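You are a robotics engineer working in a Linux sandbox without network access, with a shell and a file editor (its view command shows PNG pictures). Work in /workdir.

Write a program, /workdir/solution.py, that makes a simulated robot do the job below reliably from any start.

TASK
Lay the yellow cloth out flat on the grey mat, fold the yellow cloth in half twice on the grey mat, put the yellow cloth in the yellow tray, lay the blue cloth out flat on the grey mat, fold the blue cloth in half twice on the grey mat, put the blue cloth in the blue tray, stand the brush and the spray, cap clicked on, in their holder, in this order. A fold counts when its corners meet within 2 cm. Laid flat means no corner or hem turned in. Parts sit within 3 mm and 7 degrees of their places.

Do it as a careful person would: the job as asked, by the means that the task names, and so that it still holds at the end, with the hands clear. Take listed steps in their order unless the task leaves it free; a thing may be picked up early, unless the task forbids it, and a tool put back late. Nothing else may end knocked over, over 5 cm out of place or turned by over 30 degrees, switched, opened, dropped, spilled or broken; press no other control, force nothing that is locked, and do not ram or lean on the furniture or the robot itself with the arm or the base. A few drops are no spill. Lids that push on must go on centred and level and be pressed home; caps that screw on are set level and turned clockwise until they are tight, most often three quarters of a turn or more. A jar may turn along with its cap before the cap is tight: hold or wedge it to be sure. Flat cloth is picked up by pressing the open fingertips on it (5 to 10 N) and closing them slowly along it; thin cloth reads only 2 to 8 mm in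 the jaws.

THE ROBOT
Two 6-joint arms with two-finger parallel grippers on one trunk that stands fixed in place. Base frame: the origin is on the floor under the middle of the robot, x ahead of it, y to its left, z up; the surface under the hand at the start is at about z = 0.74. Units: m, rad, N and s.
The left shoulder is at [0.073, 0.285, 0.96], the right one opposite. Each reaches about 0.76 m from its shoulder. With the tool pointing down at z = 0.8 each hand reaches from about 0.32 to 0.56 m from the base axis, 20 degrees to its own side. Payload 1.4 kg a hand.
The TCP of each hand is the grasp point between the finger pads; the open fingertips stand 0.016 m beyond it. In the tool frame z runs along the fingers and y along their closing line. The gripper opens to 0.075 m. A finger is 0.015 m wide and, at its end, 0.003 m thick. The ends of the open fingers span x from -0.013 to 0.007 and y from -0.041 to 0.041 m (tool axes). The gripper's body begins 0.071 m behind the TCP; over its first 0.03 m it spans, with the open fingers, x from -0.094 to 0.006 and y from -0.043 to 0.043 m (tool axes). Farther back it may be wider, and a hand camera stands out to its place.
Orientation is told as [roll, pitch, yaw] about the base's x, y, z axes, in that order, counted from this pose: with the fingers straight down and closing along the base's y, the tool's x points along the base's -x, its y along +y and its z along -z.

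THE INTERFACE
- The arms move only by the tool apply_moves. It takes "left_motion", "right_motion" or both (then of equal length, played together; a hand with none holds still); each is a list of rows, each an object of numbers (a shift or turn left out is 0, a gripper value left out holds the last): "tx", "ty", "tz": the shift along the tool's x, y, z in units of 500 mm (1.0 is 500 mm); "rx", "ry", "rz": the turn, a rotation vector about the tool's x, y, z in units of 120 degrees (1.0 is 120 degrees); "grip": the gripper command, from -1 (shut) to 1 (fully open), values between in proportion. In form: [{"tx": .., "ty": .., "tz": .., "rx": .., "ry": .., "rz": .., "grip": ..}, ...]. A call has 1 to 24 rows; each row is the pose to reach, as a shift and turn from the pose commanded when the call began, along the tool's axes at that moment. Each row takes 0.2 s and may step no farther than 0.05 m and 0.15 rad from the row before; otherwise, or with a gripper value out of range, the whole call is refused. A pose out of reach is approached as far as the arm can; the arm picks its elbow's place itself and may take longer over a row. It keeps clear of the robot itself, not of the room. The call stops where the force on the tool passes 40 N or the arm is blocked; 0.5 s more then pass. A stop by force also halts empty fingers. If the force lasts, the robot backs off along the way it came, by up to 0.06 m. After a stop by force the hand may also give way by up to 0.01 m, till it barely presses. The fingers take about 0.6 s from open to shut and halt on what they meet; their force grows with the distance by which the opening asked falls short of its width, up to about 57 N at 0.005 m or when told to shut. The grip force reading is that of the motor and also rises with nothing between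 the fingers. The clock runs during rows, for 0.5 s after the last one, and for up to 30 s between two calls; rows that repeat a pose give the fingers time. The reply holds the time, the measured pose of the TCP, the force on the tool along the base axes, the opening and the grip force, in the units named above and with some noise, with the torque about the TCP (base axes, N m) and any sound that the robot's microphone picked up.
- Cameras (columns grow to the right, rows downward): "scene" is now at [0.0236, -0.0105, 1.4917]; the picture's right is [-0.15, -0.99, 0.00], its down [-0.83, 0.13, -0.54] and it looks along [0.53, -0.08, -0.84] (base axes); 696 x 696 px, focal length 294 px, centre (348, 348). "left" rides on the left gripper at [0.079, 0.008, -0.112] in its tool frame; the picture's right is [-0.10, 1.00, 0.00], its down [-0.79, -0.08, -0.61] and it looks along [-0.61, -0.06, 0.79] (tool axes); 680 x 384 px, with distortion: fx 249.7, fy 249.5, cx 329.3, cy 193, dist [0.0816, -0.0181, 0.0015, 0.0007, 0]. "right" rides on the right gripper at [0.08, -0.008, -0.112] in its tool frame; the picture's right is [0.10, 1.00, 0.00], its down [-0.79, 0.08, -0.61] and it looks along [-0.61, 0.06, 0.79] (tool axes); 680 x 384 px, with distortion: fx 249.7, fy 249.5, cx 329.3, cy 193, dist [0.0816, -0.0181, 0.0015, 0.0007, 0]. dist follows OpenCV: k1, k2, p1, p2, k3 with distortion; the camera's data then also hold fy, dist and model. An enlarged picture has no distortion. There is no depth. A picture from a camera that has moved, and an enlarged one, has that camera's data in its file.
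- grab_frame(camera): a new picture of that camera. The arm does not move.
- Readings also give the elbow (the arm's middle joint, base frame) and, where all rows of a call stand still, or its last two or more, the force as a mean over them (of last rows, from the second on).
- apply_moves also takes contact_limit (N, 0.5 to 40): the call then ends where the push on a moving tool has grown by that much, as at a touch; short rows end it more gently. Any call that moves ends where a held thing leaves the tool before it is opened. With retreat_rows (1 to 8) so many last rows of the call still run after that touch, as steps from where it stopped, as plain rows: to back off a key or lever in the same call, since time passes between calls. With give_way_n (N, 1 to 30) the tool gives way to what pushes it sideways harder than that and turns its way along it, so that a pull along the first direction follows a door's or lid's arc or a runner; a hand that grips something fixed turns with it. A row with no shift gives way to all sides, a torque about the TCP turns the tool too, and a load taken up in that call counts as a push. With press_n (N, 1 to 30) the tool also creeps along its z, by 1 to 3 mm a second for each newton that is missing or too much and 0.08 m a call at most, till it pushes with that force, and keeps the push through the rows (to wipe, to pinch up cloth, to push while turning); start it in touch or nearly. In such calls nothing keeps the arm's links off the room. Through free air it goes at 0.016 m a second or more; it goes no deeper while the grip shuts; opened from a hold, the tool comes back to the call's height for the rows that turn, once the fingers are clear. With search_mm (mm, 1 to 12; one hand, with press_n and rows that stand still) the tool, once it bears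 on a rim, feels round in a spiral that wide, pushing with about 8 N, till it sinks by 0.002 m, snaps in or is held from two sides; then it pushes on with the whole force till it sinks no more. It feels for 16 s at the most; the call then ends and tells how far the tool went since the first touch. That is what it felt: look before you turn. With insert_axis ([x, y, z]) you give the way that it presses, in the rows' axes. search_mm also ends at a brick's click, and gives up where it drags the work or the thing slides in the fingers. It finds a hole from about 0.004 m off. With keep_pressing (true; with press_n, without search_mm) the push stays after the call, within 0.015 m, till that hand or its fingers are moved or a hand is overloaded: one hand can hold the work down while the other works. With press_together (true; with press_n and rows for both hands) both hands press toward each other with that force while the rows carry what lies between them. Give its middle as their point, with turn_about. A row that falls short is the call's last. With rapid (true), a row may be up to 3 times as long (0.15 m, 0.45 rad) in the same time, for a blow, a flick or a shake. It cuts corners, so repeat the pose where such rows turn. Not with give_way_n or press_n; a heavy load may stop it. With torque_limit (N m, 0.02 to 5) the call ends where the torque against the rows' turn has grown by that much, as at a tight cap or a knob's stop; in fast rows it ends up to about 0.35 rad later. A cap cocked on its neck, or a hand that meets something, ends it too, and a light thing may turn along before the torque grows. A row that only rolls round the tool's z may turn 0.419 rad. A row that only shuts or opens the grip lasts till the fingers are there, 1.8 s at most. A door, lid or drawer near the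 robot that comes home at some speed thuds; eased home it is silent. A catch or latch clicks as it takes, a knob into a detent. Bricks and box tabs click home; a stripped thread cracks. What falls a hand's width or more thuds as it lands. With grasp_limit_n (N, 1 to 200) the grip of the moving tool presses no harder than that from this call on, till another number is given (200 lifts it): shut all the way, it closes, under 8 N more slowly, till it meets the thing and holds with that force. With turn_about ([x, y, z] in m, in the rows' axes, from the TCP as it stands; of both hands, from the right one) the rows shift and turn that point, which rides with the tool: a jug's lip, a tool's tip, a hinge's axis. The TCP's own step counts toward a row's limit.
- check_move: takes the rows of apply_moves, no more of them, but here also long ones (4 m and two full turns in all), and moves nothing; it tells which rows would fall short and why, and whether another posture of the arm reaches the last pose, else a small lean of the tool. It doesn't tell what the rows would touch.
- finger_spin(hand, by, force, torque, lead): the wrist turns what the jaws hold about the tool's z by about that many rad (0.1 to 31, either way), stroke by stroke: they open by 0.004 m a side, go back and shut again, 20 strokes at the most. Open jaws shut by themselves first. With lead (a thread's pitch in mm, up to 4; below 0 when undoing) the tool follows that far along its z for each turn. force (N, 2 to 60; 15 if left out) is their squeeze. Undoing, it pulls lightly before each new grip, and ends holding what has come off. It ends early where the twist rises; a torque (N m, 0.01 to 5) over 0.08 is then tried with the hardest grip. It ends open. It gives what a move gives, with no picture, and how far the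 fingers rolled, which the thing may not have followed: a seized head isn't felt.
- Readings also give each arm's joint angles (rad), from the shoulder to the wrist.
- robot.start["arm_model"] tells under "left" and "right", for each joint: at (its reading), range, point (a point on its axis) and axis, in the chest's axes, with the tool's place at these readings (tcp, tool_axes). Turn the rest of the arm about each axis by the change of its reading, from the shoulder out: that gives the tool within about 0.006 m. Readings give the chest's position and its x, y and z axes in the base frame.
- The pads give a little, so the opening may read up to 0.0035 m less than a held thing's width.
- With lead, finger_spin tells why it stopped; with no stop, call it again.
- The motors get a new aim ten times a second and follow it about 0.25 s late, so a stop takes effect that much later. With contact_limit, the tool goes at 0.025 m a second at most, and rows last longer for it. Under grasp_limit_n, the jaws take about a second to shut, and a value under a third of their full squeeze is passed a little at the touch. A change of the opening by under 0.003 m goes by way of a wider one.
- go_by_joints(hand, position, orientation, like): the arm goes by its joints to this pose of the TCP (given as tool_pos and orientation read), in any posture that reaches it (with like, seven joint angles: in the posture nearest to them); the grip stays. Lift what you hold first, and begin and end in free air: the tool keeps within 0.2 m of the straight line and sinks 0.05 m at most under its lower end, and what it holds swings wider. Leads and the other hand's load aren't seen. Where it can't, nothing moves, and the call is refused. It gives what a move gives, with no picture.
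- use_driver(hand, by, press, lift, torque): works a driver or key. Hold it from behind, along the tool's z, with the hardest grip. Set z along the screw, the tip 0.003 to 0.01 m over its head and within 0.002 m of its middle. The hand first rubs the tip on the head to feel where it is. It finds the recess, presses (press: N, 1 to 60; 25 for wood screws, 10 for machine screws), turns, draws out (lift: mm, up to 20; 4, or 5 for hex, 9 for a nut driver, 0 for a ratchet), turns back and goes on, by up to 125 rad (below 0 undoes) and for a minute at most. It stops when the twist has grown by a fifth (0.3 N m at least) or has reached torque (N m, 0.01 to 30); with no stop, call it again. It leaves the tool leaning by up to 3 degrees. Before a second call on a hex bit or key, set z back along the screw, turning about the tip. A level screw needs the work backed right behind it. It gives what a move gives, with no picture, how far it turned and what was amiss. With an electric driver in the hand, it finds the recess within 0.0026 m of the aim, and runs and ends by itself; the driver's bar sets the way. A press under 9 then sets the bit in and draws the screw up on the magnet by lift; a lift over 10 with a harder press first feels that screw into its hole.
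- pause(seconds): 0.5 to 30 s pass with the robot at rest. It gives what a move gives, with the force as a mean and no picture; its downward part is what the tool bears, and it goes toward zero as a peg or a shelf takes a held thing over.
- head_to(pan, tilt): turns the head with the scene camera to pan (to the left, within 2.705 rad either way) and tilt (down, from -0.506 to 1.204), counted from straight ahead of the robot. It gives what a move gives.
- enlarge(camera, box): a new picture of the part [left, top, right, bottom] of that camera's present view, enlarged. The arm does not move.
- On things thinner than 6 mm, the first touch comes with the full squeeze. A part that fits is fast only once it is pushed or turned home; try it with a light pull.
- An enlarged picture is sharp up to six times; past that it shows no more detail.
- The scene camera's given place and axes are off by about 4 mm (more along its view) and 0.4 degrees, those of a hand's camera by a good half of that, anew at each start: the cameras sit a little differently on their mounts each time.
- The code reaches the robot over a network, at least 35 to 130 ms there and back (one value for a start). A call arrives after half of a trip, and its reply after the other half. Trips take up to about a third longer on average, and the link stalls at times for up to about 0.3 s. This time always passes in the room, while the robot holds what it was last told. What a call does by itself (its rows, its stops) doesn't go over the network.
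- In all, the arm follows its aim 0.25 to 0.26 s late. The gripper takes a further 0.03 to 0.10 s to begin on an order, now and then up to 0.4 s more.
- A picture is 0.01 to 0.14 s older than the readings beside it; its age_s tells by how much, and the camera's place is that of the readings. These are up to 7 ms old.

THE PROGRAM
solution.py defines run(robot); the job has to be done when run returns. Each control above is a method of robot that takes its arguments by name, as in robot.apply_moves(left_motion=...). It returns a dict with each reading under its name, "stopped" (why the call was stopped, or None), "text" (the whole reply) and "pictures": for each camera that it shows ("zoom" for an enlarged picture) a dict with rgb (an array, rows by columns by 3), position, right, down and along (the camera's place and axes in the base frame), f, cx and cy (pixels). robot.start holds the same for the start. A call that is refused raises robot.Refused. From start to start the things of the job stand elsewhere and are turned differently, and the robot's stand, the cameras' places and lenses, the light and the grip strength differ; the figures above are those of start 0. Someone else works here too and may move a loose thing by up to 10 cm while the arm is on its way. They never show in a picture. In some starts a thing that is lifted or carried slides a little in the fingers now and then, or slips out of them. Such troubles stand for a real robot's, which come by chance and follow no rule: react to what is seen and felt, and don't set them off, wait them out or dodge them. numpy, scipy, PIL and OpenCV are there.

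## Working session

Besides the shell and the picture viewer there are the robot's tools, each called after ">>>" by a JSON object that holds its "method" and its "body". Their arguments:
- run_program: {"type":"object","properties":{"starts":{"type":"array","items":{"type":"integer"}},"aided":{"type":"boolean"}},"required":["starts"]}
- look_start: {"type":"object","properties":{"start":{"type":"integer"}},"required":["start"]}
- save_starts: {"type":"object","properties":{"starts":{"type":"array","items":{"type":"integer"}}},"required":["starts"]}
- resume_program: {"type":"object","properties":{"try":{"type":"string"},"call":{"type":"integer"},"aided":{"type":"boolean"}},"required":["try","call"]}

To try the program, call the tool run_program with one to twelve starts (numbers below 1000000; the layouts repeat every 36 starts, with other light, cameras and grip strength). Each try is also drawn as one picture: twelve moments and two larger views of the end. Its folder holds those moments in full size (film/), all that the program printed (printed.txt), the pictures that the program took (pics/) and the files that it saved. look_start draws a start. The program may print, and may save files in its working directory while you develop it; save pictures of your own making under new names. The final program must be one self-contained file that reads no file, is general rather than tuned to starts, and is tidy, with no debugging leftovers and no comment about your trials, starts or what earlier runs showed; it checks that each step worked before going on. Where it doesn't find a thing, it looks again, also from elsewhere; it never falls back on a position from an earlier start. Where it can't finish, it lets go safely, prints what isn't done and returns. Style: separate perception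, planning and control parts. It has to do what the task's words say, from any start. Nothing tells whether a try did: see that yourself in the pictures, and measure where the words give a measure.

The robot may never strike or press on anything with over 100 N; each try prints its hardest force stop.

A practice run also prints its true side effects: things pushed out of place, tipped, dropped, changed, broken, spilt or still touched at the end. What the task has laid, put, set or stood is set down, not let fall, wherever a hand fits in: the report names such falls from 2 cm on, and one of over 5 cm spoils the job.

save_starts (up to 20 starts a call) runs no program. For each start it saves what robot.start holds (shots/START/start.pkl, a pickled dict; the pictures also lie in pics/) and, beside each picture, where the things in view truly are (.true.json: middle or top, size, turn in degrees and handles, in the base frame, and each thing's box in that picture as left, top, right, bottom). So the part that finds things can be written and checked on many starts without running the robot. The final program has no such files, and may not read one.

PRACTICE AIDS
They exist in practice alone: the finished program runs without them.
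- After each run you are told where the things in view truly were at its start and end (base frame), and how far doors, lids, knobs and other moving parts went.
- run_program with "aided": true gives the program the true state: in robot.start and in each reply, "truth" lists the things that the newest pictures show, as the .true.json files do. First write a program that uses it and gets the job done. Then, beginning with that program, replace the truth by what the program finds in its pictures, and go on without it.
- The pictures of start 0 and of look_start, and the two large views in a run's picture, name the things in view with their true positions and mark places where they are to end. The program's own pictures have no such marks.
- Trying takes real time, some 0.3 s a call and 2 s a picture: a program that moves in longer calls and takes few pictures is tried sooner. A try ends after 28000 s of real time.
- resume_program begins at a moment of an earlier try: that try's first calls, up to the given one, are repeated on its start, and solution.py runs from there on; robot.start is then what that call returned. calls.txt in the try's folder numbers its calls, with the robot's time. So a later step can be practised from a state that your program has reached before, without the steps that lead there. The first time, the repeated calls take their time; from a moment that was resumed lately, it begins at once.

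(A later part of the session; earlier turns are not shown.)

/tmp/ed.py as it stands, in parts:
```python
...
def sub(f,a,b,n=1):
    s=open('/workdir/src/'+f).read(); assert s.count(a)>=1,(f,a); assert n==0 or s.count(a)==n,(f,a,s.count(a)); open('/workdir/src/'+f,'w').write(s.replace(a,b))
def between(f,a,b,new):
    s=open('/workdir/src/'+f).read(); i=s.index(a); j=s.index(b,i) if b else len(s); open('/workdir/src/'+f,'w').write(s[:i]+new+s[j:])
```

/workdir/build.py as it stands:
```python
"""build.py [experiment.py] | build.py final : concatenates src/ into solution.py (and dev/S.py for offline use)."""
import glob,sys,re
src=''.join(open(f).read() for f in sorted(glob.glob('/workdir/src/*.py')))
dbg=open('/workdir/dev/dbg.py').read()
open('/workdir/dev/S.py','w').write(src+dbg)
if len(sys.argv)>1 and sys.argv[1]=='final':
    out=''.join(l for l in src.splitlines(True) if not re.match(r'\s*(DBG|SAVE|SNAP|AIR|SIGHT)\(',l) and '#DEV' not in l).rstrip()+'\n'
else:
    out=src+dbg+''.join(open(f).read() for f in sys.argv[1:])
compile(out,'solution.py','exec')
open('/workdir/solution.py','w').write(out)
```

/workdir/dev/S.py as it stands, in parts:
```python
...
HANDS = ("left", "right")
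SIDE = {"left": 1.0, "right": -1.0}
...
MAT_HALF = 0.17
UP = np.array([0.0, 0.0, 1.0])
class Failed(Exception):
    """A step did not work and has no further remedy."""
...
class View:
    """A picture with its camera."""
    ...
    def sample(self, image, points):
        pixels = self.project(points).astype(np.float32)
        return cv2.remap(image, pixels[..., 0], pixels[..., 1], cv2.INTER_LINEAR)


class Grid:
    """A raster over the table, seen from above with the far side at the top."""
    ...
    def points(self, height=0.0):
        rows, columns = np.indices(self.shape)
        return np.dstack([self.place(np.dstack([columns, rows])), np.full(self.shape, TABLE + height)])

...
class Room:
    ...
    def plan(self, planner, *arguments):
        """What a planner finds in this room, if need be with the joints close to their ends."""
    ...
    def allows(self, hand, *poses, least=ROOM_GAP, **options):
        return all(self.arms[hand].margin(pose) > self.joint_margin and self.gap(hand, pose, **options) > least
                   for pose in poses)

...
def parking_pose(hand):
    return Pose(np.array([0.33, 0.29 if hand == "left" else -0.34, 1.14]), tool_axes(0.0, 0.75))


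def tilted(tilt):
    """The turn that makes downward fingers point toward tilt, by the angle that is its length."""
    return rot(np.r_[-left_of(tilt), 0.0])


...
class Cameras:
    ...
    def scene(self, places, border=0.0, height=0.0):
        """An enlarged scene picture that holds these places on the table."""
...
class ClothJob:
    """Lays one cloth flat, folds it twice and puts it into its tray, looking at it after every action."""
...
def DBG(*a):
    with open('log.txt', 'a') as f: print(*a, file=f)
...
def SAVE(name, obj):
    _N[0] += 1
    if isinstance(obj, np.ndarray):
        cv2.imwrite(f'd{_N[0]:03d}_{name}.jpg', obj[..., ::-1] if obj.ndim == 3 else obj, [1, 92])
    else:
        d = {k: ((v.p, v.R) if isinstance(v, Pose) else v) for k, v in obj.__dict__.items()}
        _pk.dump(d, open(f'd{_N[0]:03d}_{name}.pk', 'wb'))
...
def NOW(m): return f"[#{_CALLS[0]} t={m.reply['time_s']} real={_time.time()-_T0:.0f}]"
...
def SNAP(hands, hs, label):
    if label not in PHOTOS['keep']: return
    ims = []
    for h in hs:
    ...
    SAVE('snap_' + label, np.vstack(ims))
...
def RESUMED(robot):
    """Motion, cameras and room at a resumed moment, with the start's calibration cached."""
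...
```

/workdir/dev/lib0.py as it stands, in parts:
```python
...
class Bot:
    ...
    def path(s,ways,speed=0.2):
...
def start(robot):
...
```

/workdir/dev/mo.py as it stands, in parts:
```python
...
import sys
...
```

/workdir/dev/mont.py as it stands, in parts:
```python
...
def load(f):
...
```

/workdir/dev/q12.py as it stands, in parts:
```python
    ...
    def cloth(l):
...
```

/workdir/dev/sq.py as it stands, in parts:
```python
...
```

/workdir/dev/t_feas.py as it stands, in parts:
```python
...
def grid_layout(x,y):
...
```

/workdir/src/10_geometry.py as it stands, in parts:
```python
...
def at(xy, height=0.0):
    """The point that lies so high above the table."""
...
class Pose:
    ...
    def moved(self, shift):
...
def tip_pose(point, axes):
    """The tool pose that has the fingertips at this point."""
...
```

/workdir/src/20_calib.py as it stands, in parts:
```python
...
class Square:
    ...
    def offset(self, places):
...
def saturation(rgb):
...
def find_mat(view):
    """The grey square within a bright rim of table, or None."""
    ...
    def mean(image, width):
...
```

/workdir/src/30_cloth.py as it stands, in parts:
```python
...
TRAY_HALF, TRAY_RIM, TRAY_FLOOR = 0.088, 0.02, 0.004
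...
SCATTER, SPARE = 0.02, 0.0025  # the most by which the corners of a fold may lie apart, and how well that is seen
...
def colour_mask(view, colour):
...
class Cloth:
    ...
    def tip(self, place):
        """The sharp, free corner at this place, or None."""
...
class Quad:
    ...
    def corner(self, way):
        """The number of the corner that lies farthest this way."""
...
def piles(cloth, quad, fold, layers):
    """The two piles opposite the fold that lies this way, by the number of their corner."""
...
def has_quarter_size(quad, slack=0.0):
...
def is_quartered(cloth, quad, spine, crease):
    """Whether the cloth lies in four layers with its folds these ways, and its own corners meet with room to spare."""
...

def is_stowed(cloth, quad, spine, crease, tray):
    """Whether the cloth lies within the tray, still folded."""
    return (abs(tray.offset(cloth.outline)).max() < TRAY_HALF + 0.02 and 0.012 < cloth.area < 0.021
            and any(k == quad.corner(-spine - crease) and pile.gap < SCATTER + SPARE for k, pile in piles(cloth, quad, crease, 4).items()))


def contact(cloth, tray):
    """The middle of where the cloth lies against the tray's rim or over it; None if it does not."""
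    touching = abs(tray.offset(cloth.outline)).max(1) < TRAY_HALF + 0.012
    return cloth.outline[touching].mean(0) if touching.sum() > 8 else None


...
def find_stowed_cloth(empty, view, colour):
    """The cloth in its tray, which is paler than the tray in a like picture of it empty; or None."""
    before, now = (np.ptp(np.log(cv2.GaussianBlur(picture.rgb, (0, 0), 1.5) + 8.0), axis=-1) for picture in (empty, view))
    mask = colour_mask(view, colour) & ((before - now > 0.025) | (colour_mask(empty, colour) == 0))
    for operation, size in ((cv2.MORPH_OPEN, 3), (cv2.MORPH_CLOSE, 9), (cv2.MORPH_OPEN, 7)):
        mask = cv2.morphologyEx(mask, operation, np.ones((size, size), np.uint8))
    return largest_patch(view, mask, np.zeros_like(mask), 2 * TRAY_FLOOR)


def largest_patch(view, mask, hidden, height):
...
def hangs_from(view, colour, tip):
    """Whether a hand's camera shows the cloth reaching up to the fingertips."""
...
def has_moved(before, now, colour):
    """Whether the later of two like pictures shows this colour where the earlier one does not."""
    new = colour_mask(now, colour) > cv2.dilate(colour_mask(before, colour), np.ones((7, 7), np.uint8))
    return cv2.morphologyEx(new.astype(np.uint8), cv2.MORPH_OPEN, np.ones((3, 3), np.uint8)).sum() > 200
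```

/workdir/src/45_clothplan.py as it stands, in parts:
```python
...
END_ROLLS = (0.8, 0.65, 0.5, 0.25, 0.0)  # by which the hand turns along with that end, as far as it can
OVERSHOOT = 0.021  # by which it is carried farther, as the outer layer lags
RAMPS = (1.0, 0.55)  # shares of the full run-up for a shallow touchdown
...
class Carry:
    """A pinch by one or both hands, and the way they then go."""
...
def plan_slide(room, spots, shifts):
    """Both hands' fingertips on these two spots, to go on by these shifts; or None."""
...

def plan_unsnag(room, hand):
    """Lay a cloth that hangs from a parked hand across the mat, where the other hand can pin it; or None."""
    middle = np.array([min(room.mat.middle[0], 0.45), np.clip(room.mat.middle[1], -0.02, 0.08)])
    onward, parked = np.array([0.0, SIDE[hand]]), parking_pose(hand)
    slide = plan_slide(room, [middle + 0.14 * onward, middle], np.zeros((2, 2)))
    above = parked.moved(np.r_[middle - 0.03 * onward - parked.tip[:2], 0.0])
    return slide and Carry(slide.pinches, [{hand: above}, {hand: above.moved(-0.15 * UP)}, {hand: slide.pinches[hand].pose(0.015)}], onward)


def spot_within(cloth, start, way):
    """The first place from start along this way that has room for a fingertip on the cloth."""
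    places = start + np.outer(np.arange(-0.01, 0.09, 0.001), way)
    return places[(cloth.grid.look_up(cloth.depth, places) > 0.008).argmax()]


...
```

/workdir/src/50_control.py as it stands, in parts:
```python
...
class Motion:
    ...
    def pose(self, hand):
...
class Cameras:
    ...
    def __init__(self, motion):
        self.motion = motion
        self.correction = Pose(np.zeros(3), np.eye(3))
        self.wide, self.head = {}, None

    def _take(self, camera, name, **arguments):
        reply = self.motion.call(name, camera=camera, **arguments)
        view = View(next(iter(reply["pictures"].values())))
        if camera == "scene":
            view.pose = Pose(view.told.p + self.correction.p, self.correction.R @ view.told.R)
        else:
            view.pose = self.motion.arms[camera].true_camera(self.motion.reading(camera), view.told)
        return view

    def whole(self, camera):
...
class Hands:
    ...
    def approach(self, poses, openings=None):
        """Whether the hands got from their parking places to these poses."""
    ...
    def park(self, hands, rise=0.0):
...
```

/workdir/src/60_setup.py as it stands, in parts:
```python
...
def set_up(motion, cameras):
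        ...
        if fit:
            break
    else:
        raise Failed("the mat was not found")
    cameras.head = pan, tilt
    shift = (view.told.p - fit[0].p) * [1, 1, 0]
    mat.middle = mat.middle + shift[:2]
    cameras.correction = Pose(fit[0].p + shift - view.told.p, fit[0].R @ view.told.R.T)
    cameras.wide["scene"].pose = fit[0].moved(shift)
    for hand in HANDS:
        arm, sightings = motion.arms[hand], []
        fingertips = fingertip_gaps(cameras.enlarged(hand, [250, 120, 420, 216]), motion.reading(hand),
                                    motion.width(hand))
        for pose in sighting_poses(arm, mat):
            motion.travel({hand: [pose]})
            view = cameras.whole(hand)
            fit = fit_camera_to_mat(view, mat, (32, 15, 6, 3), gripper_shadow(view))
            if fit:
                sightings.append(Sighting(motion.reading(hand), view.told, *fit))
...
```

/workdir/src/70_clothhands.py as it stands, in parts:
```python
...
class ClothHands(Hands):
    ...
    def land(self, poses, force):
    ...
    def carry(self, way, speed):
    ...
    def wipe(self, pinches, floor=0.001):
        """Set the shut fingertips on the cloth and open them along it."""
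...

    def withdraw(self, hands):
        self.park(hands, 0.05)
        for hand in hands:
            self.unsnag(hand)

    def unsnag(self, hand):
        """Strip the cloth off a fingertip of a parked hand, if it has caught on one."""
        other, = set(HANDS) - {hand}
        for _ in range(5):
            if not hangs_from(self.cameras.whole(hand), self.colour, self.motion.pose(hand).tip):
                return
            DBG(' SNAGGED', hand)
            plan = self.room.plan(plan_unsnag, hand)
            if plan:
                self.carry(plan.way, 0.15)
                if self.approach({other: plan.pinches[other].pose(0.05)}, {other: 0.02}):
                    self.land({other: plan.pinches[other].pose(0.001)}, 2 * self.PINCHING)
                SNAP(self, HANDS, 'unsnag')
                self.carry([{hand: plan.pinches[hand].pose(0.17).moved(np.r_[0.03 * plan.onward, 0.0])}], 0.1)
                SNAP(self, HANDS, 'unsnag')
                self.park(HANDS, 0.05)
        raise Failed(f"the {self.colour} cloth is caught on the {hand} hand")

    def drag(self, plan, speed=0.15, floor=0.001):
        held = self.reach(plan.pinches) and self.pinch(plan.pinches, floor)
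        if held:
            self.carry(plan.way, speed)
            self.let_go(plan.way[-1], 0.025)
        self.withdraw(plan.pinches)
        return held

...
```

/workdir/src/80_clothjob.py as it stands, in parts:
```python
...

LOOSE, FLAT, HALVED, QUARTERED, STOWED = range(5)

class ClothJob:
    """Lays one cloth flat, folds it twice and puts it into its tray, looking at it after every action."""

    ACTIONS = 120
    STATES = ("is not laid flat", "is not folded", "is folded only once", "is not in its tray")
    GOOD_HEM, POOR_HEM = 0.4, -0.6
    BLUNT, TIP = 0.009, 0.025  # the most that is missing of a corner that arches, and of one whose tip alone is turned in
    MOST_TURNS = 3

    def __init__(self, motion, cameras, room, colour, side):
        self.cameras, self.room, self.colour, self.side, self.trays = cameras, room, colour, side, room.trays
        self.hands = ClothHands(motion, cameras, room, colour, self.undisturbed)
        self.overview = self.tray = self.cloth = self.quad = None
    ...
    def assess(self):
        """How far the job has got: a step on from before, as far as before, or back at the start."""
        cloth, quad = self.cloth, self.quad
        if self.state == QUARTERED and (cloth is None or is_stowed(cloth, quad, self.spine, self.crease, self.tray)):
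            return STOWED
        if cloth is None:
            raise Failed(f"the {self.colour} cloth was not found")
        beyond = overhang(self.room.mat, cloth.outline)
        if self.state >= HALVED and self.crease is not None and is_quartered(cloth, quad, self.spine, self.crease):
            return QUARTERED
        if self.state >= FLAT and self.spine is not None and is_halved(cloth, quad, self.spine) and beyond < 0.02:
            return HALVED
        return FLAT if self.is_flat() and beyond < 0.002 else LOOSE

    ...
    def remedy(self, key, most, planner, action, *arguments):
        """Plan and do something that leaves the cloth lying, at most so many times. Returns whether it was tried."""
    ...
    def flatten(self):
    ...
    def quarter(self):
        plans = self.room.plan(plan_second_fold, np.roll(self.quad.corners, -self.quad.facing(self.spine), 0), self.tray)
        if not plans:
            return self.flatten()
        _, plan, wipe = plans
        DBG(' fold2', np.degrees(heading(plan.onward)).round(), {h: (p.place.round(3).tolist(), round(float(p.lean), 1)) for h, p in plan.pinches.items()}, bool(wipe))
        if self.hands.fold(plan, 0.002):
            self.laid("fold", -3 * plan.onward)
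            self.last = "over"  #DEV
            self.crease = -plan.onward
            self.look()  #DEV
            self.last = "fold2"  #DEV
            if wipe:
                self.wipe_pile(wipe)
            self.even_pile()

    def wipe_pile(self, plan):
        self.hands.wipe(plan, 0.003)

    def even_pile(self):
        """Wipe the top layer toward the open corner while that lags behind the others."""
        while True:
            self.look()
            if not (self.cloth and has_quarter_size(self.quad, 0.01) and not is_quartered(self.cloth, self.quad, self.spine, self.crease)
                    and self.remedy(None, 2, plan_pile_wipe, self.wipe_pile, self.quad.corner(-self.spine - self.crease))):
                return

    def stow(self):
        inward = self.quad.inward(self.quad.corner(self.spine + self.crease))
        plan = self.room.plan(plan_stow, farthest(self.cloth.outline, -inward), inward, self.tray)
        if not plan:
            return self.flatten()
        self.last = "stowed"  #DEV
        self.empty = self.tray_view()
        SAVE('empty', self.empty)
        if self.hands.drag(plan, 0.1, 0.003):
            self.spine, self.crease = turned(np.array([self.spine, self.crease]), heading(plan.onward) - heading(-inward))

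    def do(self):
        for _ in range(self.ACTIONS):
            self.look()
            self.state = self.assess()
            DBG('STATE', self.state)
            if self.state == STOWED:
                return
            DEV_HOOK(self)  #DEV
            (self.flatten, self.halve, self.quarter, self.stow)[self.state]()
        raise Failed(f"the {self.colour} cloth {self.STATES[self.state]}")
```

```bash
cd /workdir; for f in 077_start160 071_start130 066_start99; do echo == $f; grep -B7 -A4 "SNAGGED" runs/$f/log.txt | sed 's/ tilt=[^ ]*//g; s/ miss.*//' | cut -c1-170 | head -42; done
```

```text
== 077_start160
 closed l [0.395 0.201] z=0.7 w=8.5 g=36 F=[-5.  2.  6.] | r [ 0.44  -0.009] z=0.8 w=2.0 g=57 F=[-1. -2.  6.] t=358.6 #253
 carried l [0.687 0.218] z=223.9 w=8.4 g=35 F=[-9.  0. -1.] | r [ 0.687 -0.023] z=220.5 w=2.0 g=57 F=[-10.  -3.  -1.] t=361.9 #254
 gap [0.236 0.234 0.232]
 carried l [0.482 0.215] z=57.3 w=8.5 g=35 F=[-5.  2.  1.] | r [ 0.488 -0.019] z=63.1 w=2.0 g=57 F=[6. 3. 1.] t=365.1 #255
 carried l [0.417 0.217] z=23.7 w=8.5 g=35 F=[ 7. -2. -3.] | r [ 0.421 -0.019] z=25.3 w=2.0 g=58 F=[ 6.  5. -1.] t=366.4 #256
 pressed l [0.435 0.215] z=0.5 w=8.5 g=36 F=[-4.  1.  5.] | r [ 0.434 -0.018] z=3.2 w=2.0 g=57 F=[ 0. -0.  2.] t=370.6 #260
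 spread l [0.402 0.216] z=1.8 w=49.7 g=0 F=[ 6. -2.  4.] | r [ 0.392 -0.02 ] z=1.5 w=50.3 g=0 F=[4. 4. 3.] t=373.4 #261 [17, 7]
 SNAGGED left
 carried l [0.452 0.22 ] z=14.8 w=49.8 g=0 F=[-5.  0.  1.] t=383.8 #265
 landed 14.0 r [0.446 0.081] z=-0.8 w=20.2 g=0 F=[-2. -2. 15.] t=392.0 #270
 carried l [0.44  0.234] z=148.8 w=50.4 g=2 F=[ -3.  -3. -11.] t=394.4 #271
 SNAGGED left
 carried l [0.454 0.219] z=14.3 w=49.8 g=0 F=[-8.  1.  3.] t=405.8 #275
 landed 14.0 r [0.448 0.084] z=0.3 w=20.2 g=0 F=[-2. -4. 19.] t=413.0 #279
 carried l [0.45  0.236] z=153.8 w=50.2 g=2 F=[ 8. -6. -5.] t=415.5 #280
 SNAGGED left
 carried l [0.452 0.22 ] z=13.5 w=50.1 g=0 F=[-5.  0.  2.] t=427.2 #284
 landed 14.0 r [0.449 0.084] z=1.2 w=20.2 g=0 F=[-4. -4. 20.] t=434.4 #288
 carried l [0.452 0.25 ] z=165.6 w=50.1 g=0 F=[-4. -1. -2.] t=436.8 #289
SEEN yellow hang d029 A=171 len [125, 122, 139, 163] cgap [15, 10, 9, 42] hgap 24 tips [0.0, 1.0, 0.0, 0.0] over -55 [#295 t=442.6 real=529]
== 071_start130
   ! 498 apply_moves left hand out of reach, approached as far as the arm can row 1 (row 1: the arm would meet the other arm; short by 0.143 m and 0.262 rad) []
   ! 499 apply_moves left hand out of reach, approached as far as the arm can row 1 (row 1: the arm would meet the other arm; short by 0.118 m and 0.209 rad) []
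   ! 500 apply_moves left hand out of reach, approached as far as the arm can row 1 (row 1: the arm would meet the other arm; short by 0.122 m and 0.227 rad) []
   ! 501 apply_moves left hand out of reach, approached as far as the arm can row 1 (row 1: the arm would meet the other arm; short by 0.129 m and 0.244 rad) []
   ! 502 apply_moves left hand out of reach, approached as far as the arm can row 1 (row 1: the arm would meet the other arm; short by 0.128 m and 0.262 rad) []
   ! 503 apply_moves left hand out of reach, approached as far as the arm can row 1 (row 1: the arm would meet the other arm; short by 0.13 m and 0.262 rad) []
   ! 504 apply_moves left hand out of reach, approached as far as the arm can row 1 (row 1: the arm would meet the other arm; short by 0.126 m and 0.262 rad) []
 SNAGGED left
 carried l [0.431 0.158] z=16.6 w=0.0 g=39 F=[-6.  3.  1.] t=694.3 #509
 landed 14.0 r [0.424 0.014] z=0.4 w=20.0 g=0 F=[-2. -3. 15.] t=701.4 #514
 carried l [0.429 0.188] z=167.2 w=0.0 g=38 F=[-1. -1. -3.] t=703.8 #515
SEEN blue stretch d061 A=620 len [258, 258, 250, 236] cgap [21, 5, 4, 5] hgap 5 tips [0.0, 1.0, 0.8, 0.5] over -2 [#521 t=708.5 real=750]
== 066_start99
/workdir/runs/066_start99 Square(middle=array([0.5306, 0.1153]), yaw=0.0) [#5 t=90.5 real=6]
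 SNAGGED left
 landed 7.0 l [0.496 0.043] z=5.2 w=0.4 g=46 F=[ 3. -3. 12.] t=99.6 #11
 carried l [0.399 0.039] z=382.6 w=49.7 g=0 F=[-5.  7. -6.] t=105.2 #14
 SNAGGED left
 landed 7.0 l [0.495 0.043] z=3.5 w=0.0 g=46 F=[ 0. -0.  9.] t=116.5 #21
 carried l [0.4   0.038] z=372.6 w=49.6 g=0 F=[-1.  3. -3.] t=127.0 #24
 SNAGGED left
 landed 7.0 l [0.496 0.041] z=5.2 w=0.1 g=46 F=[ 2. -1. 13.] t=138.0 #31
 carried l [0.398 0.042] z=383.3 w=50.1 g=0 F=[ 0.  2. -0.] t=144.2 #34
 SNAGGED left
 landed 7.0 l [0.497 0.041] z=5.1 w=0.1 g=46 F=[ 7. -6. 13.] t=155.2 #41
 carried l [0.399 0.042] z=381.0 w=50.2 g=0 F=[ -6.   8. -10.] t=161.2 #44
 TRAY blue [ 0.143 -0.272] -0.0
SEEN blue heap d006 A=150 len [102, 95, 185, 143] cgap [2, 14, 22, 19] hgap 22 tips [0.9, 0.0, 0.0, 0.0] over -37 [#49 t=163.4 real=120]
```

```bash
cd /workdir; grep -B2 -A1 "   ! " runs/077_start171/log.txt | sed 's/ tilt=[^ ]*//g; s/ miss.*//; s/the commanded.*//' | cut -c1-200; cat dev/q9.py; python3 dev/q9.py 077 0 20
```

```text
 closed l [0.45  0.176] z=0.4 w=0.8 g=3 F=[ 1. -1.  9.] | r [ 0.48  -0.026] z=1.8 w=2.0 g=18 F=[-2. -1.  7.] t=243.2 #169
 squeezed l [0.45  0.176] z=0.4 w=0.7 g=3 F=[ 1. -0.  9.] | r [ 0.48  -0.026] z=1.7 w=1.9 g=60 F=[0. 0. 7.] t=244.0 #170
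   ! 171 apply_moves stopped in row 4 (left hand): the held thing left the tool; 
 carried l [0.741 0.208] z=219.6 w=0.0 g=0 F=[-14.   2.  -1.] | r [ 0.737 -0.009] z=209.0 w=1.8 g=60 F=[ 4.  1. -0.] t=248.1 #172
--
STATE 0
 landed 4.0 l [0.629 0.211] z=1.9 w=0.1 g=45 F=[ 3. -0.  5.] | r [0.428 0.206] z=2.0 w=0.0 g=33 F=[-2. -2.  5.] t=461.6 #320
   ! 321 apply_moves stopped in row 9 (right hand): the arm was blocked; 
 slid l [0.631 0.211] z=3.2 w=0.1 g=45 F=[ 6. -1. -0.] | r [0.401 0.224] z=6.0 w=0.0 g=33 F=[ 3.  2. -0.] t=464.5 #321 [[2.0, -0.0], [-28.0, 16.0]] [[0.0, 0.0], [-33.0, -2.0]]
--
SEEN blue fold2 d039 A=166 len [139, 127, 119, 134] cgap [4, 5, 3, 7] hgap 5 tips [0.9, 0.5, 0.7, 0.9] over 8 [#379 t=534.2 real=675]
STATE 3
   ! 386 apply_moves stopped in row 4 (right hand): the force on the tool passed its limit at 40 N (the readings are from after the stop); 
 landed 10.0 r [0.487 0.156] z=3.9 w=49.4 g=0 F=[-3. -2.  1.] t=543.0 #386
--
STATE 0
 landed 4.0 l [0.599 0.247] z=1.3 w=0.2 g=46 F=[-6.  0.  7.] | r [0.42  0.219] z=2.6 w=0.0 g=46 F=[-1. -3.  6.] t=703.0 #503
   ! 504 apply_moves stopped in row 10 (right hand): the arm was blocked; 
 slid l [0.602 0.247] z=2.9 w=0.2 g=46 F=[ 4. -0.  0.] | r [0.382 0.229] z=5.9 w=0.0 g=46 F=[2. 3. 1.] t=706.1 #504 [[2.0, 0.0], [-37.0, 11.0]] [[0.0, 0.0], [-46.0, -8.0]]
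"""q9.py RUNS: stowed cloths with the top layer and the gaps."""
import sys; sys.path.insert(0,'/workdir/dev')
from q6 import *
from sq import sheet
ims=[]
for name,col,e,v in stowed(sys.argv[1].split(',')):
    tray=S.find_tray(e,col); cl=S.find_stowed_cloth(e,v,col); q=S.Quad(cl); s=np.array([1.,0]); c=np.array([0,1. if col=='yellow' else -1.])
    g=S.Grid(tray.middle,0.1,0.0005); im=v.sample(v.rgb,g.points(0.008))[:400,:400]; im=np.clip(160*(im/np.median(v.rgb[cl.mask>0].max(-1)))**1.5,0,255).astype(np.uint8).copy()
    P=S.piles(cl,q,c,4); k=q.corner(-s-c)
    for p in cl.outline[::6]: cv2.circle(im,tuple(g.pixel(p).round().astype(int).tolist()),1,(255,0,0),-1)
    for p in cl.top_layer(S.heading(q.inward(0))+np.pi/4,cl.height+0.006)[::12]: cv2.circle(im,tuple(g.pixel(p).round().astype(int).tolist()),1,(255,255,255),-1)
    cv2.putText(im,f'{name} {k in P and round(P[k].gap*1e3)} {S.is_stowed(cl,q,s,c,tray)} {bool(S.find_cloth(v,col,tray))}',(3,16),0,0.55,(255,0,255),2); ims.append(im)
a,b=map(int,sys.argv[2:4]); print(len(ims)); sheet(ims[a:b],4)
12
```

View /tmp/a.png

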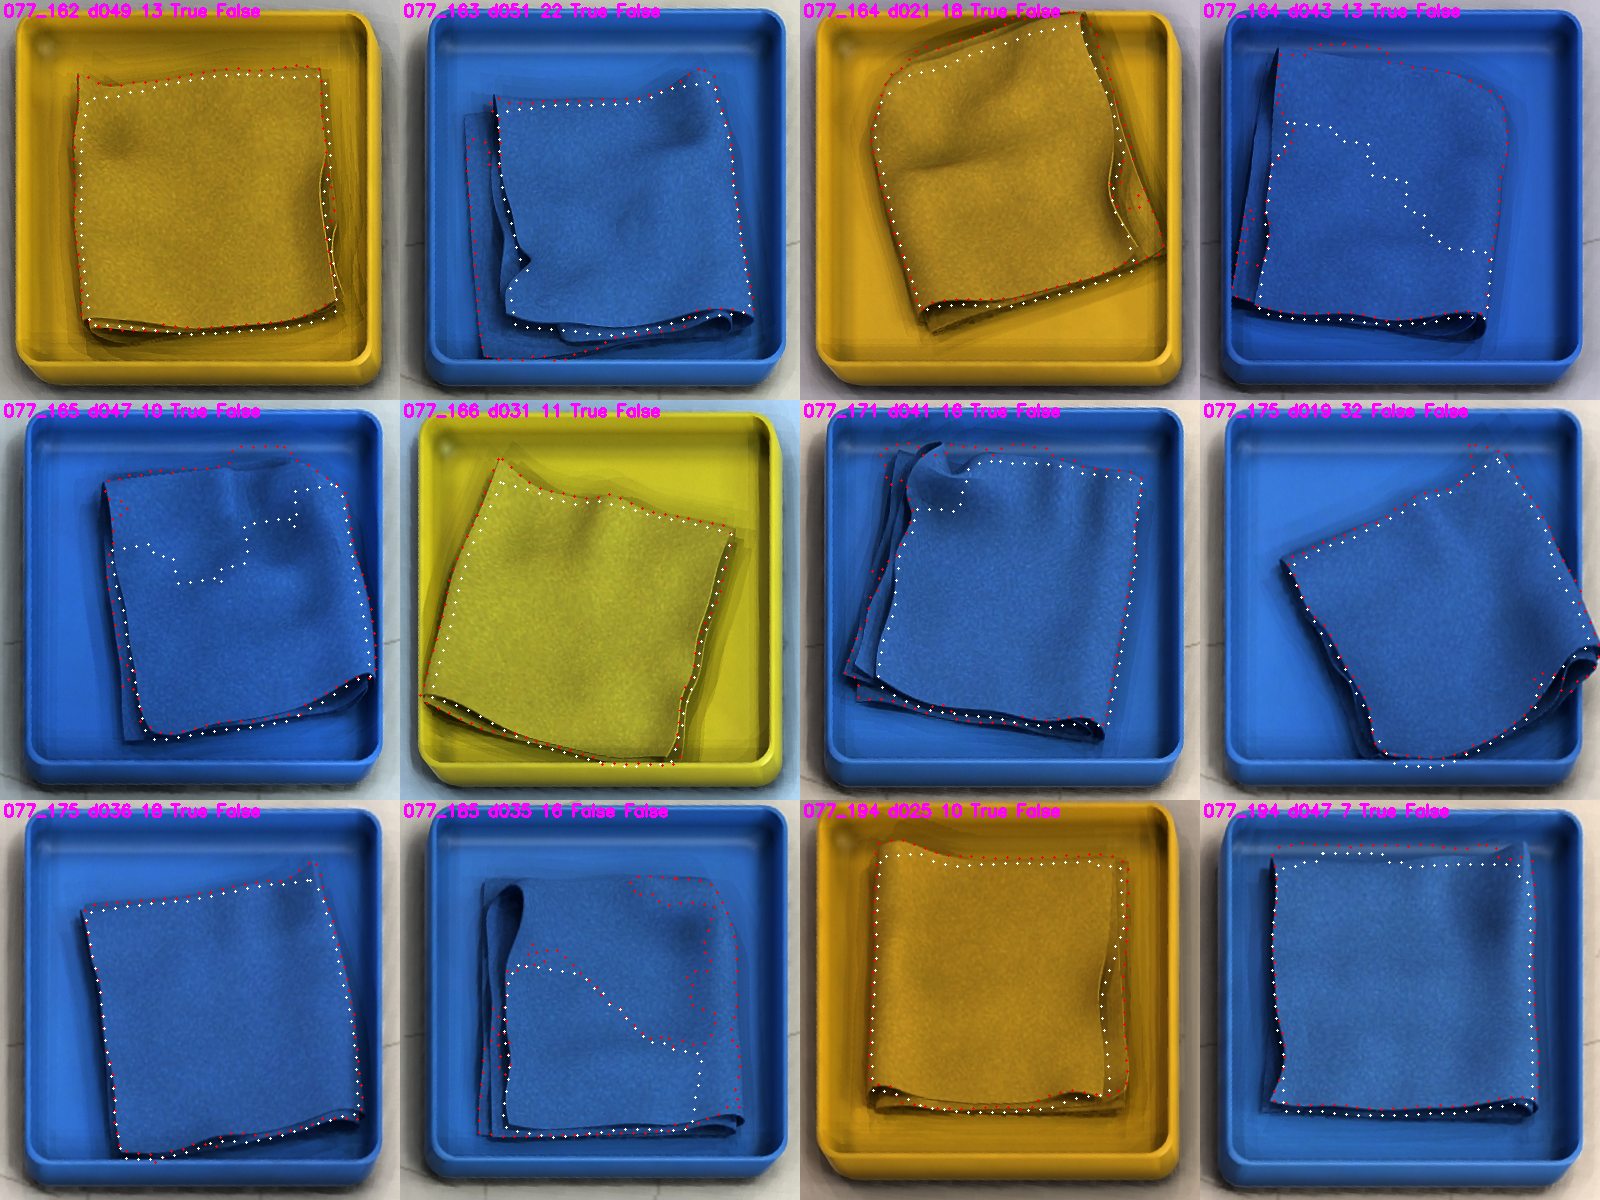

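```bash
cd /workdir; cat > /tmp/ed1.py <<'EOF'
import sys; sys.path.insert(0,'/workdir/dev')
from ed import *
sub('45_clothplan.py','OVERSHOOT = 0.021','OVERSHOOT = 0.018')
# state machine
sub('80_clothjob.py','LOOSE, FLAT, HALVED, QUARTERED, STOWED = range(5)','LOOSE, FLAT, HALVED, UNEVEN, QUARTERED, STOWED = range(6)')
sub('80_clothjob.py','"is folded only once", "is not in its tray")','"is folded only once", "is folded unevenly", "is not in its tray")')
sub('80_clothjob.py','ACTIONS = 120','ACTIONS = 160')
sub('80_clothjob.py','''        if self.state >= HALVED and self.crease is not None and is_quartered(cloth, quad, self.spine, self.crease):
            return QUARTERED
''','''        if self.state >= HALVED and self.crease is not None and has_quarter_size(quad, 0.01) and not lies_in(cloth, self.tray):
            return QUARTERED if is_quartered(cloth, quad, self.spine, self.crease) else UNEVEN
''')
between('80_clothjob.py','''            self.even_pile()
''','    def stow(self):','''
    def wipe_pile(self, plan):
        self.hands.wipe(plan, 0.003)

    def even_out(self):
        """Wipe the top layer toward the open corner, where it tends to lag; if that does not do, start over."""
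        if not self.remedy(None, 2, plan_pile_wipe, self.wipe_pile, self.quad.corner(-self.spine - self.crease)):
            self.flatten()

''')
sub('80_clothjob.py','self.quarter, self.stow)[self.state]','self.quarter, self.even_out, self.stow)[self.state]')
between('30_cloth.py','def is_stowed','def contact','''def lies_in(cloth, tray):
    return abs(tray.offset(cloth.outline)).max() < TRAY_HALF + 0.02


def is_stowed(cloth, quad, spine, crease, tray):
    """Whether the cloth lies within the tray, still folded."""
    return (lies_in(cloth, tray) and 0.012 < cloth.area < 0.021
            and any(k == quad.corner(-spine - crease) and pile.gap < SCATTER for k, pile in piles(cloth, quad, crease, 4).items()))


''')
sub('30_cloth.py','''    return largest_patch(view, mask, np.zeros_like(mask), 2 * TRAY_FLOOR)
''','''    patches = sorted(cv2.findContours(mask, cv2.RETR_EXTERNAL, cv2.CHAIN_APPROX_SIMPLE)[0], key=cv2.contourArea)
    return largest_patch(view, cv2.fillPoly(mask, list(map(cv2.convexHull, patches[-1:])), 1), np.zeros_like(mask), 2 * TRAY_FLOOR)
''')
sub('30_cloth.py','''    new = colour_mask(now, colour) > cv2.dilate(colour_mask(before, colour), np.ones((7, 7), np.uint8))
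''','''    new = (colour_mask(now, colour) > cv2.dilate(colour_mask(before, colour), np.ones((7, 7), np.uint8))) & (now.rgb.max(-1) > 60)
''')
# white balance
sub('50_control.py','''        self.wide, self.head = {}, None
''','''        self.gains = np.ones(3)  # that take the colour cast out of the scene camera's pictures
        self.wide, self.head = {}, None
''')
sub('50_control.py','''        if camera == "scene":
''','''        if camera == "scene":
            view.rgb = cv2.transform(view.rgb, np.diag(self.gains))
''')
sub('60_setup.py','''    cameras.wide["scene"].pose = fit[0].moved(shift)
''','''    cameras.wide["scene"].pose = fit[0].moved(shift)
    cameras.gains = colour_gains(cameras.wide["scene"], mat)
''')
# unsnag
between('45_clothplan.py','def plan_unsnag','def spot_within','''def plan_unsnag(room, hand):
    """Lay a cloth that hangs from a parked hand across the mat, where the other hand can pin it, and draw the finger out; or None."""
    middle = np.array([min(room.mat.middle[0], 0.45), np.clip(room.mat.middle[1], -0.02, 0.08)])
    onward, parked = np.array([0.0, SIDE[hand]]), parking_pose(hand)
    slide = plan_slide(room, [middle + 0.14 * onward, middle], np.zeros((2, 2)))
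    if not slide:
        return None
    above, down = parked.moved(np.r_[middle - 0.03 * onward - parked.tip[:2], 0.0]), slide.pinches[hand].pose(0.015)
    pulls = (tip_pose(at(middle + 0.2 * onward, 0.17), tilted(-roll * onward) @ down.R) for roll in END_ROLLS)
    pull = next((pose for pose in pulls if room.allows(hand, pose)), down.moved(0.16 * UP))
    return Carry(slide.pinches, [{hand: pose} for pose in (above, above.moved(-0.15 * UP), down, pull)], onward)


''')
between('70_clothhands.py','    def withdraw(self, hands):','    def drag(self','''    def withdraw(self, hands):
        """Park the hands, and see that the cloth has not caught on a fingertip."""
        for _ in range(12):
            self.park(hands, 0.05)
            caught = [hand for hand in hands if hangs_from(self.cameras.whole(hand), self.colour, self.motion.pose(hand).tip)]
            if not caught:
                return
            DBG(' SNAGGED', caught)
            self.strip(caught[0])
            hands = HANDS
        raise Failed(f"the {self.colour} cloth is caught on a finger")

    def strip(self, hand):
        """Pin the cloth that hangs from this hand with the other, and draw the finger out of it."""
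        plan, (other,) = self.room.plan(plan_unsnag, hand), set(HANDS) - {hand}
        if plan:
            self.carry(plan.way[:-1], 0.15)
            if self.approach({other: plan.pinches[other].pose(0.05)}, {other: 0.02}):
                self.land({other: plan.pinches[other].pose(0.001)}, 2 * self.PINCHING)
            SNAP(self, HANDS, 'unsnag')
            self.carry(plan.way[-1:], 0.1)
            SNAP(self, HANDS, 'unsnag')

''')
EOF
python3 /tmp/ed1.py; sed -n 1,60p src/20_calib.py; grep -n "class View" -A32 src/10_geometry.py; grep -n "def item_mask" -A22 src/35_items.py
```

```text
# ----------------------------------------------------------------------------
# Perception: the mat, and the cameras' and arms' errors measured against it
# ----------------------------------------------------------------------------

SQUARE = np.array([[-1.0, -1.0], [1.0, -1.0], [1.0, 1.0], [-1.0, 1.0]])


@dataclass
class Square:
    """The mat or a tray."""
    middle: np.ndarray
    yaw: float

    def place(self, offsets):
        return self.middle + turned(offsets, self.yaw)

    def offset(self, places):
        return turned(np.asarray(places, float) - self.middle, -self.yaw)

    def outline(self, count=60):
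        """Points along the four edges, and their outward normals."""
        corners = self.place(SQUARE * MAT_HALF)
        points, normals = [], []
        for a, b in zip(corners, np.roll(corners, -1, 0)):
            points += [at(a + share * (b - a)) for share in np.linspace(0.02, 0.98, count)]
            normals += [np.r_[-left_of(unit(b - a)), 0.0]] * count
        return np.array(points), np.array(normals)


def brightness(rgb):
    return rgb.astype(np.float32).mean(-1)


def saturation(rgb):
    high = rgb.max(-1).astype(np.float32)
    return (high - rgb.min(-1)) / (high + 1)


def find_mat(view):
    """The grey square within a bright rim of table, or None."""
    grid = Grid([0.5, 0.0], [0.45, 0.6], 0.004)
    top = view.sample(view.rgb, grid.points())
    light, plain = np.log(brightness(top) + 5), (saturation(top) < 0.33).astype(np.float32)
    size = int(round(2 * MAT_HALF / grid.step))

    def mean(image, width):
        return ndimage.uniform_filter(image, width, mode="nearest")

    inside = mean(light, size - 3)
    rim = (mean(light, size + 9) * (size + 9) ** 2 - mean(light, size + 1) * (size + 1) ** 2) / (16 * size + 80)
    spread = np.sqrt(np.maximum(mean(light ** 2, size - 3) - inside ** 2, 0))
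    score = (rim - inside - spread) * mean(plain, size - 3)
    row, column = np.unravel_index(score.argmax(), score.shape)
    return Square(grid.place([column, row]), 0.0) if score.max() > 0.15 else None


def match_mat_edges(view, pose, points, normals, radius, hidden):
    """For each outline point, the nearest step from grey mat to bright table."""
    pixels = view.project(points, pose)
204:class View:
205-    """A picture with its camera."""
206-
207-    def __init__(self, picture):
208-        self.rgb = np.asarray(picture["rgb"])
209-        self.told = Pose(np.array(picture["position"], float),
210-                         Rotation.from_matrix(np.stack([picture[k] for k in ("right", "down", "along")], 1)).as_matrix())
211-        self.pose = self.told
212-        self.focal = np.array([picture["f"], picture.get("fy", picture["f"])], float)
213-        self.centre = np.array([picture["cx"], picture["cy"]], float)
214-        self.dist = np.array(picture.get("dist", np.zeros(5)), float)
215-
216-    def project(self, points, pose=None):
217-        pose = pose or self.pose
218-        local = (np.asarray(points, float) - pose.p) @ pose.R
219-        depth = np.maximum(local[..., 2], 1e-3)
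220-        x, y = local[..., 0] / depth, local[..., 1] / depth
221-        if self.dist.any():
222-            k1, k2, p1, p2 = self.dist[:4]
223-            r2 = np.minimum(x * x + y * y, 3.0)
224-            gain = 1 + k1 * r2 + k2 * r2 * r2
225-            x, y = (x * gain + 2 * p1 * x * y + p2 * (r2 + 2 * x * x),
226-                    y * gain + 2 * p2 * x * y + p1 * (r2 + 2 * y * y))
227-        return np.stack([x, y], -1) * self.focal + self.centre
228-
229-    def rays(self, pixels):
230-        flat = (np.asarray(pixels, float).reshape(-1, 1, 2) - self.centre) / self.focal
231-        flat = cv2.undistortPoints(flat, np.eye(3), self.dist).reshape(-1, 2)
232-        return (np.c_[flat, np.ones(len(flat))] @ self.pose.R.T).reshape(np.shape(pixels)[:-1] + (3,))
233-
234-    def on_level(self, pixels, height=0.0):
235-        """Where these pixels' rays meet the level so high above the table."""
236-        rays = self.rays(pixels)
50:def item_mask(view, colour):
51-    """Where the picture has this colour, told by its ratio to the table's."""
52-    rgb = cv2.GaussianBlur(view.rgb, (0, 0), 0.7)
53-    plain = rgb[::3, ::3][saturation(rgb[::3, ::3]) < 0.25]
54-    table = np.median(plain[brightness(plain) >= 0.7 * np.percentile(brightness(plain), 97)], axis=0)
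55-    hue, tint, light = np.moveaxis(cv2.cvtColor((rgb / table).astype(np.float32), cv2.COLOR_RGB2HSV), -1, 0)
56-    return {"brown": (abs(hue - 28) < 13) & (tint > 0.2) & (light > 0.18) & (light < 0.85),
57-            "teal": (abs(hue - 174) < 18) & (tint > 0.16) & (light > 0.14),
58-            "red": (abs(wrap(hue - 2, 360)) < 13) & (tint > 0.35) & (light > 0.12),
59-            "black": (light < 0.46) & (tint * light < 0.05)}[colour].astype(np.uint8)
60-
61-
62-def picked(image, pixels, outside=0.0):
63-    return ndimage.map_coordinates(image, np.moveaxis(pixels, -1, 0)[::-1], order=1, cval=outside, output=float)
64-
65-
66-def own_mask(view, body):
67-    """Where the picture has the thing's colour; a black thing is told from its shadow by its own darkness."""
68-    mask = item_mask(view, body.kind.colour)
69-    if body.kind.colour == "black":
70-        grey = cv2.GaussianBlur(view.rgb, (0, 0), 0.7).max(-1)
71-        mask &= grey < 1.5 * np.median(picked(grey, view.project(np.linspace(body.foot, body.middle, 9))))
72-    return mask
```

```bash
cd /workdir; sed -n 58,105p src/20_calib.py; grep -n "saturation(" src/*.py
```

```text
def match_mat_edges(view, pose, points, normals, radius, hidden):
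    """For each outline point, the nearest step from grey mat to bright table."""
    pixels = view.project(points, pose)
    tangent = view.project(points + 0.002 * np.cross(normals, UP), pose) - pixels
    across = tangent[:, ::-1] * [1, -1] / (np.linalg.norm(tangent, axis=1, keepdims=True) + 1e-9)
    across *= np.sign(((view.project(points + 0.002 * normals, pose) - pixels) * across).sum(1))[:, None]
    steps = np.arange(-radius - 3, radius + 3.1, 0.5)
    line = np.moveaxis(pixels[:, None] + steps[None, :, None] * across[:, None], -1, 0)[::-1]
    light = ndimage.map_coordinates(brightness(view.rgb), line, order=1, cval=np.nan)
    tint = ndimage.map_coordinates(np.maximum(saturation(view.rgb), hidden), line, order=1, cval=1.0)
    contrast = np.nan_to_num((light[:, 10:] - light[:, :-10]) / (light[:, 10:] + light[:, :-10] + 1))
    fitting = (contrast > 0.15) & (tint[:, 10:] < 0.3) & (tint[:, :-10] < 0.35) & (light[:, :-10] > 30)
    slope = np.nan_to_num(light[:, 6:-4] - light[:, 4:-6]) * fitting
    peak = slope.max(1, keepdims=True)
    near = abs(np.arange(slope.shape[1]) - slope.argmax(1)[:, None]) < 5
    weight = np.clip(slope - 0.3 * peak, 0, None) * near + 1e-12
    shift = (weight * steps[5:-5]).sum(1) / weight.sum(1)
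    found = (peak[:, 0] > 6) & ((points - pose.p) @ pose.R[:, 2] > 0.05)
    return points[found], (pixels + shift[:, None] * across)[found], across[found]


def fit_camera_to_mat(view, mat, radii, hidden=0.0):
    """The camera's pose by the mat's edges and how sure it is (information matrix), or None."""
    outline = mat.outline()
    change = np.zeros(6)

    def pose(x):
        return Pose(view.pose.p + x[3:], rot(x[:3]) @ view.pose.R)

    for radius in radii:
        points, pixels, across = match_mat_edges(view, pose(change), *outline, radius, hidden)
        if len(points) < 60:
            return None

        def residuals(x):
            gaps = ((view.project(points, pose(x)) - pixels) * across).sum(1)
            return np.r_[gaps, x[:3] / 0.12, x[3:] / 0.03]

        fit = least_squares(residuals, change, loss="soft_l1" if radius > 10 else "cauchy",
                            f_scale=max(0.5, radius / 10))
        change = fit.x
    if (abs(fit.fun[:-6]) < 0.6).sum() < max(60, 0.7 * len(points)):
        return None
    return pose(change), fit.jac.T @ fit.jac / 0.3 ** 2


def gripper_shadow(view):
    """Where the open gripper stands in its own camera's picture."""
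src/20_calib.py:35:def saturation(rgb):
src/20_calib.py:44:    light, plain = np.log(brightness(top) + 5), (saturation(top) < 0.33).astype(np.float32)
src/20_calib.py:67:    tint = ndimage.map_coordinates(np.maximum(saturation(view.rgb), hidden), line, order=1, cval=1.0)
src/35_items.py:53:    plain = rgb[::3, ::3][saturation(rgb[::3, ::3]) < 0.25]
```

```bash
cd /workdir; cat > /tmp/ed1.py <<'EOF'
import sys; sys.path.insert(0,'/workdir/dev')
from ed import *
sub('20_calib.py','(saturation(top) < 0.33)','(saturation(top) < 0.41)')
sub('20_calib.py','(tint[:, 10:] < 0.3) & (tint[:, :-10] < 0.35)','(tint[:, 10:] < 0.34) & (tint[:, :-10] < 0.41)')
sub('35_items.py','< 0.25]','< 0.32]')
sub('20_calib.py','''def match_mat_edges(''','''def colour_gains(view, mat):
    """The gains for red, green and blue that give the mat its own slate grey."""
    gains = MAT_COLOUR / np.median(view.sample(view.rgb, Grid(mat.middle, MAT_HALF / 2, 0.004).points()), axis=(0, 1))
    return gains / gains.mean()


def match_mat_edges(''')
sub('20_calib.py','''[-1.0, 1.0]])
''','''[-1.0, 1.0]])
MAT_COLOUR = np.array([0.91, 0.95, 1.0])
''')
EOF
python3 /tmp/ed1.py; cat > dev/e43.py <<'EOF'
def DEV_HOOK(job): pass
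def SNAP(hands, hs, label):
    if label == 'unsnag': SAVE('unsnag', hands.cameras.scene(hands.room.mat.middle, 0.28).rgb)
def run(robot):
    try:
        no = int(_os.getcwd().split('start')[-1].split('_')[0])
        m, c, room = RESUMED(robot)
        jobs = {cc: ClothJob(m, c, room, cc, s) for cc, s in (('yellow', 1), ('blue', -1))}
        j = jobs['blue' if no == 166 else 'yellow']
        j.hands.withdraw(['left']); DBG('FREE', NOW(m))
    except Exception:
        import traceback; DBG(traceback.format_exc())
EOF
python3 build.py dev/e43.py; python3 dev/fake2.py 2>&1 | tail -4; python3 - <<'EOF'
import sys; sys.path.insert(0,'/workdir/dev')
from t_feas import *
for x,y in ((0.383,0.01),(0.433,0.16),(0.483,-0.04),(0.533,0.11)):
    mat,room,trays=grid_layout(x,y)
    print([(lambda p: p and round(np.degrees(p.way[-1][h].R[2,1])))(room.plan(plan_unsnag,h)) for h in HANDS])
import pickle
for n in range(0,36,3):
    st=pickle.load(open(f'/workdir/shots/{n}/start.pkl','rb')); v=View(st['pictures']['scene']); m=find_mat(v); print(n,m and (m.middle.round(3),colour_gains(v,m).round(2)),end='; ')
EOF
python3 dev/q9.py 074,077 0 24
```

```text
halved 99.40000000000005 [1. 0.]
quartered 133.20000000000007 [-0.  1.]
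stowed 151.70000000000005 stowed
True False False True 191.5999999999999
[-37, 36]
[-40, 20]
[-41, 41]
[-40, 20]
0 (array([0.442, 0.012]), array([0.94, 0.99, 1.07])); 3 (array([0.49 , 0.116]), array([0.92, 1.  , 1.08])); 6 (array([0.482, 0.012]), array([0.92, 0.99, 1.09])); 9 (array([0.486, 0.064]), array([0.98, 1.  , 1.01])); 12 (array([0.438, 0.056]), array([0.98, 1.01, 1.  ])); 15 (array([0.482, 0.148]), array([1.03, 1.  , 0.97])); 18 (array([0.434, 0.064]), array([0.89, 1.  , 1.11])); 21 (array([0.054, 0.232]), array([0.93, 1.02, 1.05])); 24 None; 27 (array([0.53 , 0.116]), array([0.97, 0.99, 1.04])); 30 (array([0.054, 0.216]), array([0.93, 1.02, 1.05])); 33 (array([0.538, 0.012]), array([0.94, 1.  , 1.05])); 21
```

>>> {"method": "resume_program", "body": {"try": "077_start166", "call": 254}}

```text
start 166: the program ran to its end; ended at 607 s after 170 calls; force stops 0; side effects: cl blue is still touched; picture: runs/078_start166/film.png
truly, at the start (base frame, m): yellow cloth middle [0.352, 0.311, 0.753]; grey mat top [0.433, 0.01, 0.74], turned -90.0 degrees; yellow tray top [0.573, 0.282, 0.744], turned -90.0 degrees; blue cloth middle [0.331, -0.28, 0.752]; blue tray top [0.573, -0.262, 0.744], turned -90.0 degrees; screen spray middle [0.303, -0.497, 0.786], turned -67.0 degrees; dust brush middle [0.297, -0.365, 0.787], turned 25.0 degrees; spray cap middle [0.336, -0.438, 0.754], turned -127.0 degrees; blue tray middle [0.573, -0.262, 0.75], turned -90.0 degrees; mended phone middle [0.468, -0.565, 0.748], turned -174.0 degrees
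truly, at the end (base frame, m): yellow cloth middle [0.561, 0.293, 0.747]; grey mat top [0.433, 0.01, 0.74], turned -90.0 degrees; blue cloth middle [0.437, 0.092, 0.796]; blue tray top [0.573, -0.262, 0.744], turned -90.0 degrees; screen spray middle [0.303, -0.497, 0.786], turned -67.0 degrees; spray cap middle [0.336, -0.438, 0.754], turned -127.0 degrees; yellow tray middle [0.573, 0.282, 0.75], turned -90.0 degrees; blue tray middle [0.573, -0.262, 0.75], turned -90.0 degrees
truly, parts that move: parcel box inner wall turns from 90 (shut) to 0 (open) degrees: -0 at the start, -0 to -0 on the way, -0 at the end; parcel box wall top turns from 90 (shut) to 0 (open) degrees: -0 at the start, -0 to -0 on the way, -0 at the end
```

```bash
cd /workdir; cat runs/078_start166/log.txt | sed 's/ miss.*//' | cut -c1-130 | head -24; python3 dev/mo.py 4 420 $(ls runs/078_start166/d00[1-8]_unsnag.jpg)
```

```text
/workdir/runs/078_start166 Square(middle=array([0.434 , 0.0094]), yaw=0.0) [#5 t=352.3 real=311]
 SNAGGED ['left']
 carried l [0.436 0.152] z=14.8 tilt=0.1 w=25.2 g=0 F=[-3.  1.  0.] t=361.5 #10
 landed 14.0 r [0.436 0.012] z=1.8 tilt=0.1 w=19.4 g=0 F=[-3. -2. 19.] t=367.9 #14
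 carried l [0.431 0.202] z=150.0 tilt=-31.9 w=25.2 g=0 F=[ 3. -5. -7.] t=370.5 #16
 SNAGGED ['left']
 carried l [0.438 0.15 ] z=16.3 tilt=-0.3 w=25.2 g=0 F=[-7.  3.  2.] t=382.4 #23
 landed 14.0 r [0.437 0.011] z=1.3 tilt=-0.7 w=19.5 g=0 F=[-4. -5. 19.] t=388.0 #26
 carried l [0.426 0.201] z=137.1 tilt=-30.2 w=25.2 g=0 F=[ -4. -10. -13.] t=390.5 #28
   ! 30 apply_moves stopped in row 3 (right hand): the held thing left the tool; the commanded pose is now the measured one []
 SNAGGED ['left']
 carried l [0.435 0.149] z=17.8 tilt=-0.2 w=25.2 g=0 F=[-4.  1.  2.] t=403.4 #36
 landed 14.0 r [0.432 0.009] z=0.7 tilt=0.0 w=19.8 g=0 F=[ 1. -2. 18.] t=410.5 #41
 carried l [0.43  0.204] z=151.6 tilt=-31.8 w=25.2 g=0 F=[-6. -7. -8.] t=413.2 #43
 SNAGGED ['left']
 carried l [0.432 0.15 ] z=16.1 tilt=-0.1 w=25.2 g=0 F=[-5.  2.  2.] t=425.1 #50
 landed 14.0 r [0.434 0.009] z=1.0 tilt=0.2 w=19.6 g=0 F=[ 2.  0. 17.] t=432.2 #55
 carried l [0.427 0.204] z=151.7 tilt=-31.8 w=25.2 g=0 F=[-6. -5. -4.] t=434.7 #57
 SNAGGED ['left']
 carried l [0.434 0.15 ] z=19.0 tilt=-0.5 w=25.2 g=0 F=[-6.  2.  1.] t=446.8 #64
 landed 14.0 r [0.434 0.012] z=1.7 tilt=0.1 w=19.4 g=0 F=[ 1.  0. 18.] t=453.9 #69
 carried l [0.427 0.203] z=149.8 tilt=-31.5 w=25.2 g=0 F=[-10.  -8.  -7.] t=456.4 #71
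 SNAGGED ['left']
 carried l [0.434 0.148] z=19.2 tilt=-0.3 w=25.2 g=0 F=[-6.  3.  1.] t=468.3 #78
```

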